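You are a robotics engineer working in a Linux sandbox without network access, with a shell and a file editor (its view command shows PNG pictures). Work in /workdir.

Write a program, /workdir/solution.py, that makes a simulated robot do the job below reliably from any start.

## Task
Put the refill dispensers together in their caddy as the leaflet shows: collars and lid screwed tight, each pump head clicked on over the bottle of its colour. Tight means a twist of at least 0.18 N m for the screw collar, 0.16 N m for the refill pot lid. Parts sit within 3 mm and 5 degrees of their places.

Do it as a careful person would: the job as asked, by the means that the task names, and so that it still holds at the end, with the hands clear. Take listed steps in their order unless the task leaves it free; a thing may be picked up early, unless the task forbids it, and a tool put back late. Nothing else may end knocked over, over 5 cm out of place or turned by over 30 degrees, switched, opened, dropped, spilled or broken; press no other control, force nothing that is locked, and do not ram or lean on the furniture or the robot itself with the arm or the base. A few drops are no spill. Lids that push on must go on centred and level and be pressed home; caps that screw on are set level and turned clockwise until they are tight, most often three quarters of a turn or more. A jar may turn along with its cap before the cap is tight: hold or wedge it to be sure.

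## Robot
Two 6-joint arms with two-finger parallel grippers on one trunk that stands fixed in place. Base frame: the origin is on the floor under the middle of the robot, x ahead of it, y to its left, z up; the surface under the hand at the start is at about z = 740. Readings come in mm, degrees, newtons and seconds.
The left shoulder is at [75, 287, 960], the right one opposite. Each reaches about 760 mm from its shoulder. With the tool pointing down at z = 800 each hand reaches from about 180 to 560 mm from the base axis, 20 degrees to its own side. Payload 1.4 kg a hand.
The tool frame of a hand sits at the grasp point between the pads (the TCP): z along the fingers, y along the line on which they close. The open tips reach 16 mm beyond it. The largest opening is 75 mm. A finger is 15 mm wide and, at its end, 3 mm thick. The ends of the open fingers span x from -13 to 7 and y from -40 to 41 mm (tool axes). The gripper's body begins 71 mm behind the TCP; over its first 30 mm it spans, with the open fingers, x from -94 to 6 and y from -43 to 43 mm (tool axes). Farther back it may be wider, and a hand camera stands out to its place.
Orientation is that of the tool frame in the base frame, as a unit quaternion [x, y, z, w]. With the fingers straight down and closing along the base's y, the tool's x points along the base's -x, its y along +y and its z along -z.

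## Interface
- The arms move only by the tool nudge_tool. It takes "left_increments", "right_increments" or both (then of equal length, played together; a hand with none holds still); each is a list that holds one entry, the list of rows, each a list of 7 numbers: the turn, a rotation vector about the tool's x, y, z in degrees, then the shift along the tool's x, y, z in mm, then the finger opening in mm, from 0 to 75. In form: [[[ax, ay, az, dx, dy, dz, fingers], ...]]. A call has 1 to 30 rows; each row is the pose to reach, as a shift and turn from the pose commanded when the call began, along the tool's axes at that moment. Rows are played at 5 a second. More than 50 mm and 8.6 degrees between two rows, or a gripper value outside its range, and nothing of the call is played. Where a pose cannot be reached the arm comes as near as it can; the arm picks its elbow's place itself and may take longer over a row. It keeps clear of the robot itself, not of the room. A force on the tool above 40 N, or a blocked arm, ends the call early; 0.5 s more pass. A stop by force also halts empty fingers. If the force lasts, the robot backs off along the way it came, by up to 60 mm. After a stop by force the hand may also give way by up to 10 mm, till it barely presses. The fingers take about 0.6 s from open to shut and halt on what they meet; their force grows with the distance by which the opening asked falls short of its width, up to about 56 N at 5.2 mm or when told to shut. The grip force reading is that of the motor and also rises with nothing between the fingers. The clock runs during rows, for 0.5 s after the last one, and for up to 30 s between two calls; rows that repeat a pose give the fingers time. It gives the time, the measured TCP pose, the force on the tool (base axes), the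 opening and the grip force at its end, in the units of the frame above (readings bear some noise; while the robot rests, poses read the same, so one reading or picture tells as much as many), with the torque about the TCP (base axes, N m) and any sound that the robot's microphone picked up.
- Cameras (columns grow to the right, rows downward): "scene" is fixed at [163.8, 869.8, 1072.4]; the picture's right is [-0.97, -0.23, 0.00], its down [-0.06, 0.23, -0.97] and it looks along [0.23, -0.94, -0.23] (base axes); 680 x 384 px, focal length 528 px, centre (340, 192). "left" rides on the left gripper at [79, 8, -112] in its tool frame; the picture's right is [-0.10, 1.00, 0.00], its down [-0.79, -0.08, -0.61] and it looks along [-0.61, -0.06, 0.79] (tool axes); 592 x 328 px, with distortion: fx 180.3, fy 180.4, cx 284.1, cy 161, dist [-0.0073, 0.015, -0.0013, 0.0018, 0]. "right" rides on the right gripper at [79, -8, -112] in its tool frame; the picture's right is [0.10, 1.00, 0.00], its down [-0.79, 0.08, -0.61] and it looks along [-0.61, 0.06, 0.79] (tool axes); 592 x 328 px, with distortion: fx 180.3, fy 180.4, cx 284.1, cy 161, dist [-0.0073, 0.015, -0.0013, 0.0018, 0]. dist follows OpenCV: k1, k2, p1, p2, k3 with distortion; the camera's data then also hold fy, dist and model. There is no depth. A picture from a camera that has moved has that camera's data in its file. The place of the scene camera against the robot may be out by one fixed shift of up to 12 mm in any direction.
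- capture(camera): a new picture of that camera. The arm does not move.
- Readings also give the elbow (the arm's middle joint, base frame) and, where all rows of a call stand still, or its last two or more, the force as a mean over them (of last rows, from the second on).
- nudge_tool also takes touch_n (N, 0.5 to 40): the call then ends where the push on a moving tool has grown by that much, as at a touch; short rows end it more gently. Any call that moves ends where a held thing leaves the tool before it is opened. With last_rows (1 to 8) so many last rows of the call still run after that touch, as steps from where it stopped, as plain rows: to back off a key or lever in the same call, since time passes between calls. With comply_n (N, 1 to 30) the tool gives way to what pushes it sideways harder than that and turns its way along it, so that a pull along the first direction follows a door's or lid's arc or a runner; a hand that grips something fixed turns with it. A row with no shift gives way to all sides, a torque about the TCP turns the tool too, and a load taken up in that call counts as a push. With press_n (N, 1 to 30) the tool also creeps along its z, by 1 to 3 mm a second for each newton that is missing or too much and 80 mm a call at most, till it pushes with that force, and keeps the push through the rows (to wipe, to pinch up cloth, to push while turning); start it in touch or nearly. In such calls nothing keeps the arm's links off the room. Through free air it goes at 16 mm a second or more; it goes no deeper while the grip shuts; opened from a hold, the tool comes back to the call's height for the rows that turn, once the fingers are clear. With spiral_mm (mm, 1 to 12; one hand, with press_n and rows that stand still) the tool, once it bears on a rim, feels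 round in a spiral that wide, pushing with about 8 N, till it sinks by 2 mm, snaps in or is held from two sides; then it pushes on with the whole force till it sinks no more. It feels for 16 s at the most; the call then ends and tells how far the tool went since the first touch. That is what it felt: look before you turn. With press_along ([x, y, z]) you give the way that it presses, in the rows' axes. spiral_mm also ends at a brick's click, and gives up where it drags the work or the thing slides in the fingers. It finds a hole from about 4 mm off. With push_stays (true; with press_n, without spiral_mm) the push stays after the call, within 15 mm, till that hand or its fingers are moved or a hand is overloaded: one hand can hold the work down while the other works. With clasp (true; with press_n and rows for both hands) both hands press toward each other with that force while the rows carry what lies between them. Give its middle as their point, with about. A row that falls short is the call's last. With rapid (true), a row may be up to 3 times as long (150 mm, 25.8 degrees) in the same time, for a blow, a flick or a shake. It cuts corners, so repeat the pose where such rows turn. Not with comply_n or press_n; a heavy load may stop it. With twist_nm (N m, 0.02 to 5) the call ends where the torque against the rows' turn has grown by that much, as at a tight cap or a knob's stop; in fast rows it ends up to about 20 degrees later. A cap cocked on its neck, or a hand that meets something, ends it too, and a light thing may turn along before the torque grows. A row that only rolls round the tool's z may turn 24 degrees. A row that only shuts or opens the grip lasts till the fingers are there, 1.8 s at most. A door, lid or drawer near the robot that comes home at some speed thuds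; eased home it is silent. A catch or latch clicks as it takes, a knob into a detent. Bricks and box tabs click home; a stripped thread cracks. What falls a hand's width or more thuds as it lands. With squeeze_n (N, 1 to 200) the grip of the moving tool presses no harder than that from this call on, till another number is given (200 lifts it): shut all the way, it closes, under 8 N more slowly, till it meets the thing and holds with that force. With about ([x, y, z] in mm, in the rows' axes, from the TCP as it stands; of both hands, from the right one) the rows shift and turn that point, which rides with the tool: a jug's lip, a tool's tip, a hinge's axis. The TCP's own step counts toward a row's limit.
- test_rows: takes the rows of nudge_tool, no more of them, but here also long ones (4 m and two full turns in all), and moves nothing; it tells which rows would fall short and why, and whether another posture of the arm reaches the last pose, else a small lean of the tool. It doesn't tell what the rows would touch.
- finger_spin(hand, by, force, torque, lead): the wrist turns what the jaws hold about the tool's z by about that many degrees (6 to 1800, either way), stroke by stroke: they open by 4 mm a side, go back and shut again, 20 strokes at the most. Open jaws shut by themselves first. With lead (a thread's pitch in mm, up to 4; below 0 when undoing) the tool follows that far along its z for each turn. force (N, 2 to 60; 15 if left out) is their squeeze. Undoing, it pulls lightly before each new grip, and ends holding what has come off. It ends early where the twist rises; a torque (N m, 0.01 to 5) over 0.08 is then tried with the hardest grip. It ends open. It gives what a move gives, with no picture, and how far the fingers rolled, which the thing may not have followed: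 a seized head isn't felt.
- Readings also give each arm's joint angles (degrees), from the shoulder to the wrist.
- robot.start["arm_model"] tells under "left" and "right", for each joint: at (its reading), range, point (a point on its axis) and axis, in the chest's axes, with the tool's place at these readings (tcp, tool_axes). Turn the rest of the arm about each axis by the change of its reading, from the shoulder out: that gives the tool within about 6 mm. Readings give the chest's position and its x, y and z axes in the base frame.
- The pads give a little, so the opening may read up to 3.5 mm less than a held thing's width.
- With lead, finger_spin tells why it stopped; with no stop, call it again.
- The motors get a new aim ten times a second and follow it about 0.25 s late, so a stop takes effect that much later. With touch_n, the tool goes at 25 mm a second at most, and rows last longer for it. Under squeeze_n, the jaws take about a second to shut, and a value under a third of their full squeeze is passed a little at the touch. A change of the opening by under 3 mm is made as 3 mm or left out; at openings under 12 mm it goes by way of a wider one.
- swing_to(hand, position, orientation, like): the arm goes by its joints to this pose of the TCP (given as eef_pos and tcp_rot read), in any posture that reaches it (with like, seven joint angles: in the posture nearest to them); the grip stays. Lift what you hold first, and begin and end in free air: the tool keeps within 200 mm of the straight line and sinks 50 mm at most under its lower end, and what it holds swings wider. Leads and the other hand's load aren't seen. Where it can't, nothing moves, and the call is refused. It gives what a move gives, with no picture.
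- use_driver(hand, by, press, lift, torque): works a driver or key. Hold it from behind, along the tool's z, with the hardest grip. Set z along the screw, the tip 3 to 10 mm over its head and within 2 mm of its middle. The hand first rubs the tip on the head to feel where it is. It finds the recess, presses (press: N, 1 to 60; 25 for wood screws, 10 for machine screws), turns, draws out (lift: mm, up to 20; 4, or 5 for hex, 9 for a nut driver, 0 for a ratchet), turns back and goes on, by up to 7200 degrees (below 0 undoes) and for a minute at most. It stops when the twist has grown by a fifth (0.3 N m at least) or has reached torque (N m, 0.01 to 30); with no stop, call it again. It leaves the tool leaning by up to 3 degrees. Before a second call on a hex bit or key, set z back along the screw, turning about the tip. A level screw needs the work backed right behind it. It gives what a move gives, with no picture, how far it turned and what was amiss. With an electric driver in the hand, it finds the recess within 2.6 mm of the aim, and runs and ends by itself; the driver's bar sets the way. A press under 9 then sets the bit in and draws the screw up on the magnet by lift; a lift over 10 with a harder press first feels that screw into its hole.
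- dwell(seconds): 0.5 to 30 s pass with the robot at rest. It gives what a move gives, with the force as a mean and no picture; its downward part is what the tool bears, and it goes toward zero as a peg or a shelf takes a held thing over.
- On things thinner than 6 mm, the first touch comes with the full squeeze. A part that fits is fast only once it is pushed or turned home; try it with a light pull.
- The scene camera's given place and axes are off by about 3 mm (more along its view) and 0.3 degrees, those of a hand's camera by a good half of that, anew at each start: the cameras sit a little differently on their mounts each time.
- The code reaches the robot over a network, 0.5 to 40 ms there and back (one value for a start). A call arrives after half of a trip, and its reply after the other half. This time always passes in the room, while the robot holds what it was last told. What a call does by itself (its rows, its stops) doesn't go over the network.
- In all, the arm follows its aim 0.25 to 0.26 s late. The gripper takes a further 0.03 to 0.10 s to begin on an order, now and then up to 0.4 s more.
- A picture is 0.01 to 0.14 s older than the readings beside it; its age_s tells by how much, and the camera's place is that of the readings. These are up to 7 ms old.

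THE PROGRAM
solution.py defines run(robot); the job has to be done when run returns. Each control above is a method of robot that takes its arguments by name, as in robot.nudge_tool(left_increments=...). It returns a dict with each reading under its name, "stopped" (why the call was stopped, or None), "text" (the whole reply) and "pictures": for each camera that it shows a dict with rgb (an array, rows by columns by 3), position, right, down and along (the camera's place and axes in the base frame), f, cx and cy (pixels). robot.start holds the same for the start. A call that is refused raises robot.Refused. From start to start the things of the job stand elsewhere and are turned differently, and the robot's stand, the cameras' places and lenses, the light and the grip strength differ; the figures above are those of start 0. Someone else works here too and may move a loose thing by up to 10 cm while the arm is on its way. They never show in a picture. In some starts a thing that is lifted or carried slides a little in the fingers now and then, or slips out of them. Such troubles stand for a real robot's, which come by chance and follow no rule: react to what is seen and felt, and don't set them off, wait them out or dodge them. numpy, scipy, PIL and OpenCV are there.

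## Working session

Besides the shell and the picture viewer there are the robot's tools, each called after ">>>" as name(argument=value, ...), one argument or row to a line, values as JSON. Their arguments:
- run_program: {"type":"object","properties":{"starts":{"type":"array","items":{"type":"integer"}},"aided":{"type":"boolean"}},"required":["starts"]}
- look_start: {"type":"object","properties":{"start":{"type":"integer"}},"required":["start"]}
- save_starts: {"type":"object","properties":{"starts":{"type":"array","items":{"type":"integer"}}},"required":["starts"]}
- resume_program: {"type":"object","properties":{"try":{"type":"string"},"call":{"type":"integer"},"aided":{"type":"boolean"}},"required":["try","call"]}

Start 0 reads:
time: 0.0
left_eef_pos: [261.9, 75.3, 1006.2]
left_tcp_rot: [0.002, 1.0, -0.005, 0.0]
left_wrist_force: [0.8, -0.6, 1.0]
left_ft_torque: [0.0, 0.01, 0.05]
left_width: 75.0
left_gripper_force: 0.1
left_joint angles: [42.2, 13.3, 0.0, 83.7, 82.6, 89.6, 42.1]
left_elbow: [119.9, 246.0, 1217.0]
right_eef_pos: [253.0, -474.4, 972.2]
right_tcp_rot: [-0.001, 1.0, -0.005, 0.0]
right_wrist_force: [0.3, 0.2, -0.7]
right_ft_torque: [0.0, 0.03, 0.02]
right_width: 75.0
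right_gripper_force: 0.1
right_joint angles: [-36.0, 4.5, 0.0, 101.7, 73.5, 90.5, -36.1]
right_elbow: [93.0, -324.1, 1222.9]
chest position: [0.0, -0.0, 959.9]
chest axes: [[1.0, 0.0, 0.0], [0.0, 1.0, 0.0], [0.0, 0.0, 1.0]]
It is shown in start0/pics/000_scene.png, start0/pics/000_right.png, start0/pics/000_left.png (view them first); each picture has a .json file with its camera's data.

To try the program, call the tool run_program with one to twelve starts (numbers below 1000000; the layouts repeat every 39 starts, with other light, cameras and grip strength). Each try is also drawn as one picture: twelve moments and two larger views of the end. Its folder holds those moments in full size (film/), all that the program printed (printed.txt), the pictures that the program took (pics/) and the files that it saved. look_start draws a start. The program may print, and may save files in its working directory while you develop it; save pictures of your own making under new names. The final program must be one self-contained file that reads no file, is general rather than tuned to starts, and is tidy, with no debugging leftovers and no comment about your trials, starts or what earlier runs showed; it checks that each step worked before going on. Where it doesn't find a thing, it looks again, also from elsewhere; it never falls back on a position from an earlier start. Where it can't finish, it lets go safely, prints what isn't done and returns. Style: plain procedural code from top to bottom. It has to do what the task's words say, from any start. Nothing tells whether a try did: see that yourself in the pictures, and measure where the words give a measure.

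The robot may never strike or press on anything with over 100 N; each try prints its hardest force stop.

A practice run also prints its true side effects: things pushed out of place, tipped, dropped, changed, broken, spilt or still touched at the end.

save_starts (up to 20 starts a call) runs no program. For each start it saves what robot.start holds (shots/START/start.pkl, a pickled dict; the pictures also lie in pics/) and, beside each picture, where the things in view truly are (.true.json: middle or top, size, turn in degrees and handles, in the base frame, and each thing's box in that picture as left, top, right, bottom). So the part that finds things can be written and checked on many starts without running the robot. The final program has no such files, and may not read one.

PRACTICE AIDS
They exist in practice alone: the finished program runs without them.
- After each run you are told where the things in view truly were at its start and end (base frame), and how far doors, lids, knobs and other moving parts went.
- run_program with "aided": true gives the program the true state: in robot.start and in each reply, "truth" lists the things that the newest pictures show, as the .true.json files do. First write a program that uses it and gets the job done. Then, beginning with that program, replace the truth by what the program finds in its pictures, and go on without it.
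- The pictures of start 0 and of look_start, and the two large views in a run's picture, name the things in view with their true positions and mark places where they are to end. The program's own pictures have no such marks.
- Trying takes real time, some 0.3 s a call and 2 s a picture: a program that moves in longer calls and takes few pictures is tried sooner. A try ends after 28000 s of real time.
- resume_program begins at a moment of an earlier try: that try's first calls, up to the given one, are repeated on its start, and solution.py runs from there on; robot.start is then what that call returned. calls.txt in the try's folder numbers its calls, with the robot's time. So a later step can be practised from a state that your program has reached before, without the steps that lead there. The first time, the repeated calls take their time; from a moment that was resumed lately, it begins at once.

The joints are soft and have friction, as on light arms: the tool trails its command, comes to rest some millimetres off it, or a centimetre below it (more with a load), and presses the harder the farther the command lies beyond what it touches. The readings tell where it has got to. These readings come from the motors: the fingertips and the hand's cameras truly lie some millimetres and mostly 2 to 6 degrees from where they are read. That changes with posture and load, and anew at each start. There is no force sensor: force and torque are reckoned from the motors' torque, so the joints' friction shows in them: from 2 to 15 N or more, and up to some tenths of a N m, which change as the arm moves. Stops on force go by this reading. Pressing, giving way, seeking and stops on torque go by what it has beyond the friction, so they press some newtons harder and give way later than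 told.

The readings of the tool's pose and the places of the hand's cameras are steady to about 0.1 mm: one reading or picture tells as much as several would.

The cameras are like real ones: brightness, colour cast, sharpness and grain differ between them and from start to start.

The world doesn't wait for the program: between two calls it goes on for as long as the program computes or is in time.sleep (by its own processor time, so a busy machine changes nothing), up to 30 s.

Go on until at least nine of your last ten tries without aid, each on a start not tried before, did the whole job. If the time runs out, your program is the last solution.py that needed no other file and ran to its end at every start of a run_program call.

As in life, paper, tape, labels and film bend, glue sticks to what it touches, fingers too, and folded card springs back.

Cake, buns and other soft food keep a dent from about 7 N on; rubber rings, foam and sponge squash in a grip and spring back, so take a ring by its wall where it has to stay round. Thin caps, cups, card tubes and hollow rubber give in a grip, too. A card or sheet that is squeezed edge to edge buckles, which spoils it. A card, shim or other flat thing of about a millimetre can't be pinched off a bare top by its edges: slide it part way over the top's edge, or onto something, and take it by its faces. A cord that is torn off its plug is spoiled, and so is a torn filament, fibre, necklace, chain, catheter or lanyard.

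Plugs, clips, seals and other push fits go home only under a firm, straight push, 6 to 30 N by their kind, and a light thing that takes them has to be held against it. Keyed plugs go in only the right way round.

```bash
cd /workdir; ls -laR . | head -50; cat start0/pics/*.json; nproc; free -g; python3 -c "import cv2, scipy, numpy; print(cv2.__version__, scipy.__version__, numpy.__version__)"; python3 --version
```

```text
.:
total 16
drwxr-xr-x  4 agent agent 4096 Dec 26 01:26 .
drwxr-xr-x 22 root  root  4096 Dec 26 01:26 ..
drwxr-xr-x  2 agent agent 4096 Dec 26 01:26 pics
drwxr-xr-x  3 agent agent 4096 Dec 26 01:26 start0

./pics:
total 8
drwxr-xr-x 2 agent agent 4096 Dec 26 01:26 .
drwxr-xr-x 4 agent agent 4096 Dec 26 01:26 ..

./start0:
total 12
drwxr-xr-x 3 agent agent 4096 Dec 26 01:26 .
drwxr-xr-x 4 agent agent 4096 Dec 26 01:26 ..
drwxr-xr-x 2 agent agent 4096 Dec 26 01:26 pics

./start0/pics:
total 1000
drwxr-xr-x 2 agent agent   4096 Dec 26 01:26 .
drwxr-xr-x 3 agent agent   4096 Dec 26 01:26 ..
-rw-r--r-- 1 agent agent    275 Jan  1  1970 000_left.json
-rw-r--r-- 1 agent agent 306847 Jan  1  1970 000_left.png
-rw-r--r-- 1 agent agent    276 Jan  1  1970 000_right.json
-rw-r--r-- 1 agent agent 295407 Jan  1  1970 000_right.png
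-rw-r--r-- 1 agent agent    195 Jan  1  1970 000_scene.json
-rw-r--r-- 1 agent agent 395909 Jan  1  1970 000_scene.png
{"position": [183.9, 83.7, 1118.1], "right": [0.1008, 0.9948, -0.0101], "down": [0.7862, -0.0734, 0.6136], "along": [0.6098, -0.0698, -0.7895], "f": 180.3, "cx": 284.1, "cy": 161.0, "fy": 180.4, "dist": [-0.0073, 0.015, -0.0013, 0.0018, 0], "model": "radial", "age_s": 0.037}{"position": [174.8, -480.3, 1085.0], "right": [-0.0982, 0.9951, -0.0101], "down": [0.7869, 0.0838, 0.6114], "along": [0.6093, 0.0521, -0.7913], "f": 180.3, "cx": 284.1, "cy": 161.0, "fy": 180.4, "dist": [-0.0073, 0.015, -0.0013, 0.0018, 0], "model": "radial", "age_s": 0.015}{"position": [163.8, 869.8, 1072.4], "right": [-0.9721, -0.2347, 0.0], "down": [-0.055, 0.2277, -0.9722], "along": [0.2282, -0.945, -0.2342], "f": 527.5, "cx": 340.0, "cy": 192.0, "age_s": 0.091}2
               total        used        free      shared  buff/cache   available
Mem:               3           0           3           0           0           3
Swap:              0           0           0
4.12.0 1.16.1 2.3.5
Python 3.13.15
```

View /workdir/start0/pics/000_scene.png

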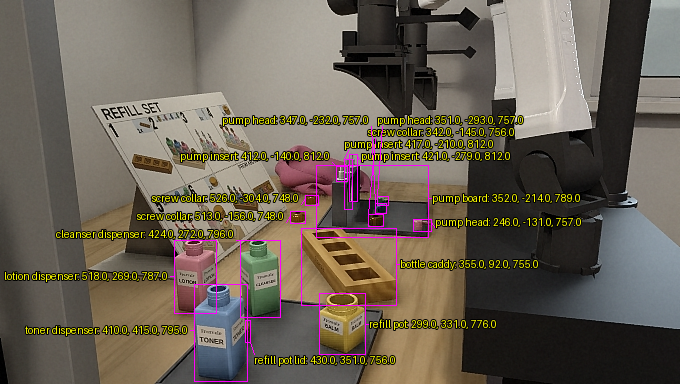

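View /workdir/start0/pics/000_right.png

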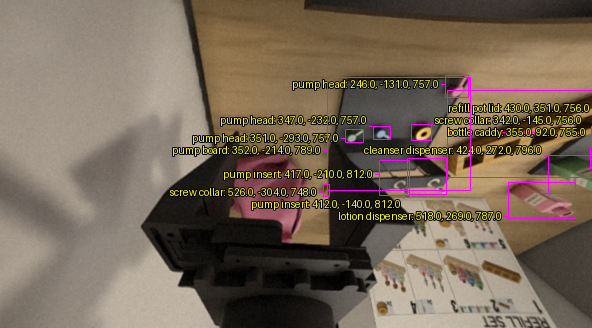

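View /workdir/start0/pics/000_left.png

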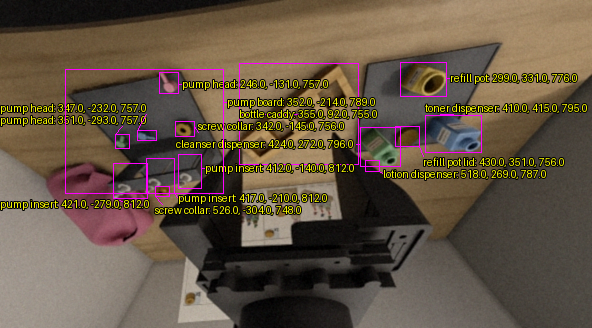

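>>> save_starts(
  starts=[0,1,2,3,4,5,6,7,8,9,10,11,12,13,14,15,16,17,18,19],
)

```text
shots/0: start.pkl, pics/000_scene.true.json, pics/000_right.true.json, pics/000_left.true.json
shots/1: start.pkl, pics/000_scene.true.json, pics/000_right.true.json, pics/000_left.true.json
shots/2: start.pkl, pics/000_scene.true.json, pics/000_right.true.json, pics/000_left.true.json
shots/3: start.pkl, pics/000_scene.true.json, pics/000_right.true.json, pics/000_left.true.json
shots/4: start.pkl, pics/000_scene.true.json, pics/000_right.true.json, pics/000_left.true.json
shots/5: start.pkl, pics/000_scene.true.json, pics/000_right.true.json, pics/000_left.true.json
shots/6: start.pkl, pics/000_scene.true.json, pics/000_right.true.json, pics/000_left.true.json
shots/7: start.pkl, pics/000_scene.true.json, pics/000_right.true.json, pics/000_left.true.json
shots/8: start.pkl, pics/000_scene.true.json, pics/000_right.true.json, pics/000_left.true.json
shots/9: start.pkl, pics/000_scene.true.json, pics/000_right.true.json, pics/000_left.true.json
shots/10: start.pkl, pics/000_scene.true.json, pics/000_right.true.json, pics/000_left.true.json
shots/11: start.pkl, pics/000_scene.true.json, pics/000_right.true.json, pics/000_left.true.json
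shots/12: start.pkl, pics/000_scene.true.json, pics/000_right.true.json, pics/000_left.true.json
shots/13: start.pkl, pics/000_scene.true.json, pics/000_right.true.json, pics/000_left.true.json
shots/14: start.pkl, pics/000_scene.true.json, pics/000_right.true.json, pics/000_left.true.json
shots/15: start.pkl, pics/000_scene.true.json, pics/000_right.true.json, pics/000_left.true.json
shots/16: start.pkl, pics/000_scene.true.json, pics/000_right.true.json, pics/000_left.true.json
shots/17: start.pkl, pics/000_scene.true.json, pics/000_right.true.json, pics/000_left.true.json
shots/18: start.pkl, pics/000_scene.true.json, pics/000_right.true.json, pics/000_left.true.json
shots/19: start.pkl, pics/000_scene.true.json, pics/000_right.true.json, pics/000_left.true.json
```

>>> save_starts(
  starts=[20,21,22,23,24,25,26,27,28,29,30,31,32,33,34,35,36,37,38],
)

```text
shots/20: start.pkl, pics/000_scene.true.json, pics/000_right.true.json, pics/000_left.true.json
shots/21: start.pkl, pics/000_scene.true.json, pics/000_right.true.json, pics/000_left.true.json
shots/22: start.pkl, pics/000_scene.true.json, pics/000_right.true.json, pics/000_left.true.json
shots/23: start.pkl, pics/000_scene.true.json, pics/000_right.true.json, pics/000_left.true.json
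shots/24: start.pkl, pics/000_scene.true.json, pics/000_right.true.json, pics/000_left.true.json
shots/25: start.pkl, pics/000_scene.true.json, pics/000_right.true.json, pics/000_left.true.json
shots/26: start.pkl, pics/000_scene.true.json, pics/000_right.true.json, pics/000_left.true.json
shots/27: start.pkl, pics/000_scene.true.json, pics/000_right.true.json, pics/000_left.true.json
shots/28: start.pkl, pics/000_scene.true.json, pics/000_right.true.json, pics/000_left.true.json
shots/29: start.pkl, pics/000_scene.true.json, pics/000_right.true.json, pics/000_left.true.json
shots/30: start.pkl, pics/000_scene.true.json, pics/000_right.true.json, pics/000_left.true.json
shots/31: start.pkl, pics/000_scene.true.json, pics/000_right.true.json, pics/000_left.true.json
shots/32: start.pkl, pics/000_scene.true.json, pics/000_right.true.json, pics/000_left.true.json
shots/33: start.pkl, pics/000_scene.true.json, pics/000_right.true.json, pics/000_left.true.json
shots/34: start.pkl, pics/000_scene.true.json, pics/000_right.true.json, pics/000_left.true.json
shots/35: start.pkl, pics/000_scene.true.json, pics/000_right.true.json, pics/000_left.true.json
shots/36: start.pkl, pics/000_scene.true.json, pics/000_right.true.json, pics/000_left.true.json
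shots/37: start.pkl, pics/000_scene.true.json, pics/000_right.true.json, pics/000_left.true.json
shots/38: start.pkl, pics/000_scene.true.json, pics/000_right.true.json, pics/000_left.true.json
```

```bash
cd /workdir; ls -R shots/0; cat shots/0/pics/000_scene.true.json; echo; python3 -c "
import pickle
d=pickle.load(open('shots/0/start.pkl','rb'))
for k,v in d.items():
    if k=='pictures':
        for c,p in v.items():
            print(c,{a:(b if a!='rgb' else b.shape) for a,b in p.items()})
    else: print(k,repr(v))
"
```

```text
shots/0:
pics
start.pkl

shots/0/pics:
000_left.json
000_left.png
000_left.true.json
000_right.json
000_right.png
000_right.true.json
000_scene.json
000_scene.png
000_scene.true.json
{"time_s": 0.0, "things": [{"name": "bottle caddy", "centre": [355.0, 92.0, 755.0], "size": [256.0, 76.0, 30.0], "yaw": 122.0, "tilt": 0, "foot_top_z": [740.0, 770.0], "box": [301, 228, 396, 305]}, {"name": "cleanser dispenser", "centre": [424.0, 272.0, 796.0], "size": [40.0, 40.0, 94.0], "yaw": -136.0, "tilt": 2, "foot_top_z": [748.0, 843.0], "box": [240, 240, 280, 317]}, {"name": "pump insert", "centre": [412.0, -140.0, 812.0], "size": [22.0, 22.0, 109.0], "yaw": -86.0, "tilt": 0, "foot_top_z": [758.0, 867.0], "box": [336, 166, 347, 181]}, {"name": "toner dispenser", "centre": [410.0, 415.0, 795.0], "size": [40.0, 40.0, 94.0], "yaw": -90.0, "tilt": 0, "foot_top_z": [748.0, 842.0], "box": [194, 284, 247, 381]}, {"name": "pump insert", "centre": [417.0, -210.0, 812.0], "size": [22.0, 22.0, 109.0], "yaw": -86.0, "tilt": 0, "foot_top_z": [758.0, 867.0], "box": [344, 159, 352, 209]}, {"name": "lotion dispenser", "centre": [518.0, 269.0, 787.0], "size": [40.0, 40.0, 94.0], "yaw": -94.0, "tilt": 0, "foot_top_z": [740.0, 834.0], "box": [174, 240, 216, 313]}, {"name":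 "pump insert", "centre": [421.0, -279.0, 812.0], "size": [22.0, 22.0, 109.0], "yaw": -86.0, "tilt": 0, "foot_top_z": [758.0, 867.0], "box": [349, 154, 357, 201]}, {"name": "refill pot", "centre": [299.0, 331.0, 776.0], "size": [40.0, 40.0, 56.0], "yaw": -112.0, "tilt": 0, "foot_top_z": [748.0, 804.0], "box": [319, 293, 365, 354]}, {"name": "screw collar", "centre": [342.0, -145.0, 756.0], "size": [31.0, 29.0, 17.0], "yaw": -86.0, "tilt": 0, "foot_top_z": [748.0, 765.0], "box": [368, 214, 383, 226]}, {"name": "pump head", "centre": [351.0, -293.0, 757.0], "size": [18.0, 35.0, 18.0], "yaw": -136.0, "tilt": 0, "foot_top_z": [748.0, 766.0], "box": [377, 196, 388, 205]}, {"name": "screw collar", "centre": [526.0, -304.0, 748.0], "size": [31.0, 29.0, 17.0], "yaw": -88.0, "tilt": 0, "foot_top_z": [740.0, 757.0], "box": [305, 195, 318, 205]}, {"name": "pump head", "centre": [347.0, -232.0, 757.0], "size": [18.0, 35.0, 18.0], "yaw": 159.0, "tilt": 0, "foot_top_z": [748.0, 766.0], "box": [375, 203, 386, 213]}, {"name": "screw collar", "centre": [513.0, -156.0, 748.0], "size": [31.0, 29.0, 17.0], "yaw": -93.0, "tilt": 0, "foot_top_z": [740.0, 757.0], "box": [290, 211, 305, 223]}, {"name": "pump head", "centre": [246.0, -131.0, 757.0], "size": [18.0, 35.0, 18.0], "yaw": -86.0, "tilt": 0, "foot_top_z": [748.0, 766.0], "box": [413, 219, 431, 231]}, {"name": "refill pot lid", "centre": [430.0, 351.0, 756.0], "size": [44.0, 44.0, 16.0], "yaw": -168.0, "tilt": 0, "foot_top_z": [748.0, 764.0], "box": [245, 320, 250, 342]}, {"name": "pump board", "centre": [352.0, -214.0, 789.0], "size": [230.0, 220.0, 98.0], "yaw": -86.0, "tilt": 0, "foot_top_z": [740.0, 838.0], "box": [316, 165, 428, 237]}]}
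stopped None
text 'time: 0.0\nleft_eef_pos: [261.9, 75.3, 1006.2]\nleft_tcp_rot: [0.002, 1.0, -0.005, 0.0]\nleft_wrist_force: [0.8, -0.6, 1.0]\nleft_ft_torque: [0.0, 0.01, 0.05]\nleft_width: 75.0\nleft_gripper_force: 0.1\nleft_joint angles: [42.2, 13.3, 0.0, 83.7, 82.6, 89.6, 42.1]\nleft_elbow: [119.9, 246.0, 1217.0]\nright_eef_pos: [253.0, -474.4, 972.2]\nright_tcp_rot: [-0.001, 1.0, -0.005, 0.0]\nright_wrist_force: [0.3, 0.2, -0.7]\nright_ft_torque: [0.0, 0.03, 0.02]\nright_width: 75.0\nright_gripper_force: 0.1\nright_joint angles: [-36.0, 4.5, 0.0, 101.7, 73.5, 90.5, -36.1]\nright_elbow: [93.0, -324.1, 1222.9]\nchest position: [0.0, -0.0, 959.9]\nchest axes: [[1.0, 0.0, 0.0], [0.0, 1.0, 0.0], [0.0, 0.0, 1.0]]'
time 0.0
left_eef_pos [261.9, 75.3, 1006.2]
left_tcp_rot [0.002, 1.0, -0.005, 0.0]
left_wrist_force [0.8, -0.6, 1.0]
left_ft_torque [0.0, 0.01, 0.05]
left_width 75.0
left_gripper_force 0.1
left_joint angles [42.2, 13.3, 0.0, 83.7, 82.6, 89.6, 42.1]
left_elbow [119.9, 246.0, 1217.0]
right_eef_pos [253.0, -474.4, 972.2]
right_tcp_rot [-0.001, 1.0, -0.005, 0.0]
right_wrist_force [0.3, 0.2, -0.7]
right_ft_torque [0.0, 0.03, 0.02]
right_width 75.0
right_gripper_force 0.1
right_joint angles [-36.0, 4.5, 0.0, 101.7, 73.5, 90.5, -36.1]
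right_elbow [93.0, -324.1, 1222.9]
chest position [0.0, -0.0, 959.9]
chest axes [[1.0, 0.0, 0.0], [0.0, 1.0, 0.0], [0.0, 0.0, 1.0]]
scene {'position': array([ 163.8,  869.8, 1072.4]), 'right': array([-0.9721, -0.2347,  0.    ]), 'down': array([-0.055 ,  0.2277, -0.9722]), 'along': array([ 0.2282, -0.945 , -0.2342]), 'f': 527.5, 'cx': 340.0, 'cy': 192.0, 'age_s': 0.091, 'rgb': (384, 680, 3)}
right {'position': array([ 174.8, -480.3, 1085. ]), 'right': array([-0.0982,  0.9951, -0.0101]), 'down': array([0.7869, 0.0838, 0.6114]), 'along': array([ 0.6093,  0.0521, -0.7913]), 'f': 180.3, 'cx': 284.1, 'cy': 161.0, 'fy': 180.4, 'dist': array([-0.0073,  0.015 , -0.0013,  0.0018,  0.    ]), 'model': 'radial', 'age_s': 0.015, 'rgb': (328, 592, 3)}
left {'position': array([ 183.9,   83.7, 1118.1]), 'right': array([ 0.1008,  0.9948, -0.0101]), 'down': array([ 0.7862, -0.0734,  0.6136]), 'along': array([ 0.6098, -0.0698, -0.7895]), 'f': 180.3, 'cx': 284.1, 'cy': 161.0, 'fy': 180.4, 'dist': array([-0.0073,  0.015 , -0.0013,  0.0018,  0.    ]), 'model': 'radial', 'age_s': 0.037, 'rgb': (328, 592, 3)}
arm_model {'left': {'at': [42.22, 13.34, 0.0, 83.68, 82.56, 89.56, 42.07], 'range': [[-148.0, 173.0], [-88.0, 118.0], [0.0, 0.0], [2.0, 175.0], [-88.0, 88.0], [2.0, 178.0], [-118.0, 118.0]], 'point': [[60.0, 300.0, -40.9], [74.8, 286.5, 0.0], [74.8, 286.5, 0.0], [119.9, 245.6, 256.9], [305.4, 77.3, 286.5], [335.1, 50.4, 212.8], [305.9, 76.6, 177.2]], 'axis': [[0.0, 0.0, -1.0], [0.6719, 0.7406, 0.0], [0.0, 0.0, 0.0], [0.6719, 0.7406, 0.0], [0.6719, 0.7406, 0.0], [0.7406, -0.6719, 0.0074], [-0.0003, 0.0106, 0.9999]], 'slides': [False, False, False, False, False, False, False], 'tcp': [261.9, 75.3, 46.2], 'tool_axes': [[-1.0, 0.0026, -0.0003], [0.0026, 0.9999, -0.0106], [0.0003, -0.0106, -0.9999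]]}, 'right': {'at': [-36.03, 4.51, 0.0, 101.67, 73.49, 90.53, -36.13], 'range': [[-148.0, 173.0], [-88.0, 118.0], [0.0, 0.0], [2.0, 175.0], [-88.0, 88.0], [2.0, 178.0], [-118.0, 118.0]], 'point': [[60.0, -300.0, -40.9], [76.2, -311.7, 0.0], [76.2, -311.7, 0.0], [93.0, -323.9, 263.2], [296.8, -472.2, 252.6], [329.1, -495.7, 178.8], [297.1, -472.8, 143.3]], 'axis': [[0.0, 0.0, 1.0], [0.5882, 0.8087, 0.0], [0.0, 0.0, 0.0], [0.5882, 0.8087, 0.0], [0.5882, 0.8087, 0.0], [-0.8087, 0.5882, -0.0059], [-0.0006, -0.0109, -0.9999]], 'slides': [False, False, False, False, False, False, False], 'tcp': [253.0, -474.3, 12.3], 'tool_axes': [[-1.0, -0.0017, 0.0006], [-0.0017, 0.9999, -0.0109], [-0.0006, -0.0109, -0.9999]]}}
```

```bash
cd /workdir; mkdir -p tmp; python3 -c "
from PIL import Image
im=Image.open('shots/0/pics/000_scene.png'); im.resize((im.width*2,im.height*2),Image.LANCZOS).save('tmp/a.png')
im.crop((80,80,300,280)).resize((1320,1200),Image.LANCZOS).save('tmp/b.png')
"
```

```text
(no output)
```

View /workdir/tmp/a.png

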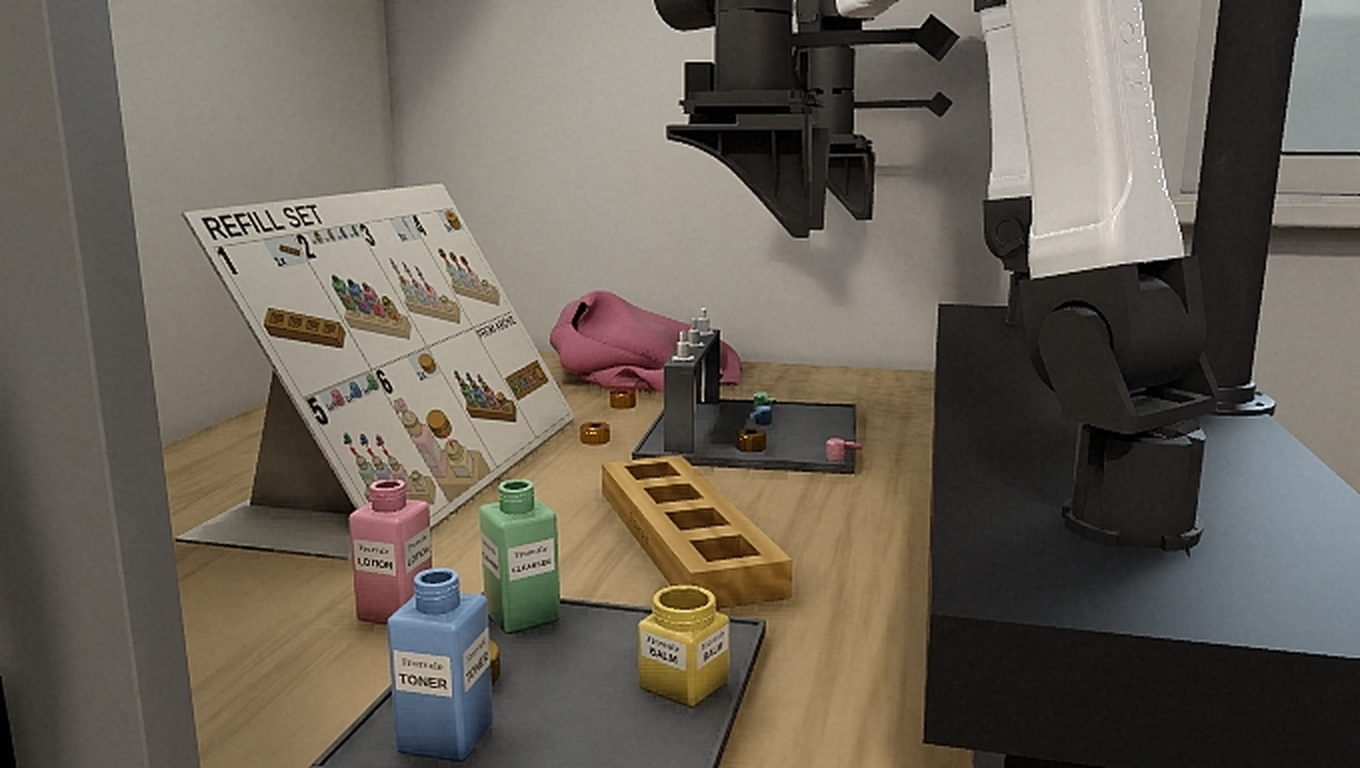

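View /workdir/tmp/b.png

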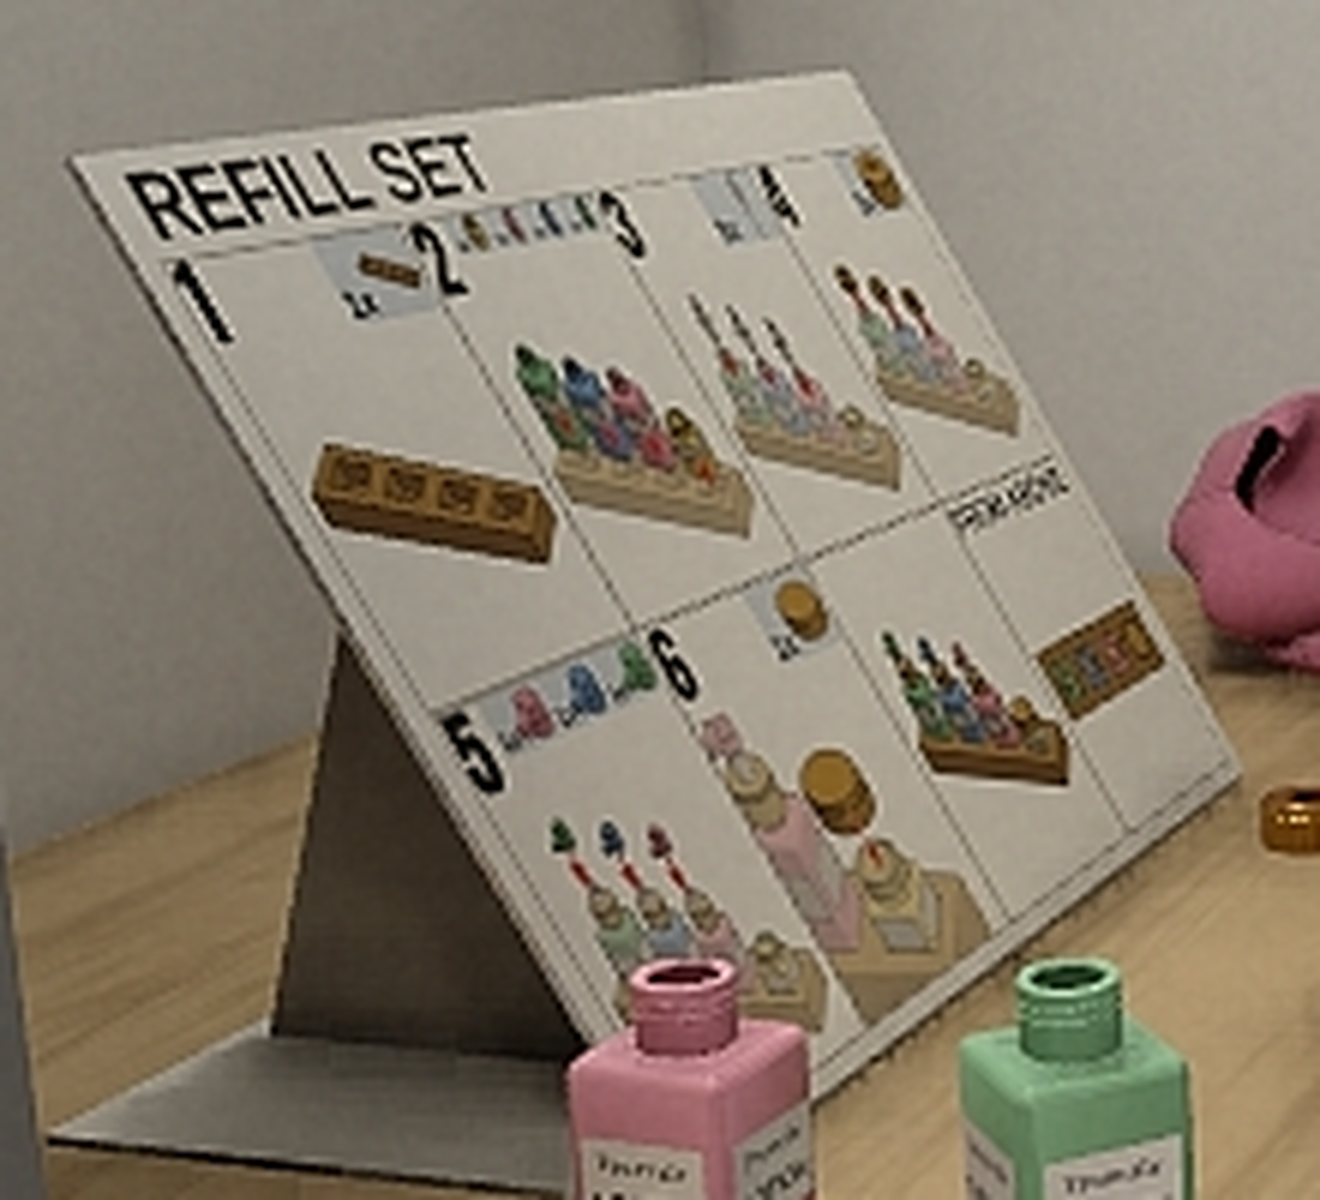

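```bash
cd /workdir; python3 -c "
from PIL import Image, ImageDraw
for k in range(0,39,9):
    M=Image.new('RGB',(680*3,384*3))
    for i in range(9):
        if k+i>38: break
        im=Image.open(f'shots/{k+i}/pics/000_scene.png').convert('RGB'); ImageDraw.Draw(im).text((5,5),str(k+i),fill=(255,255,0))
        M.paste(im,(680*(i%3),384*(i//3)))
    M.save(f'tmp/m{k}.png')
"
```

```text
(no output)
```

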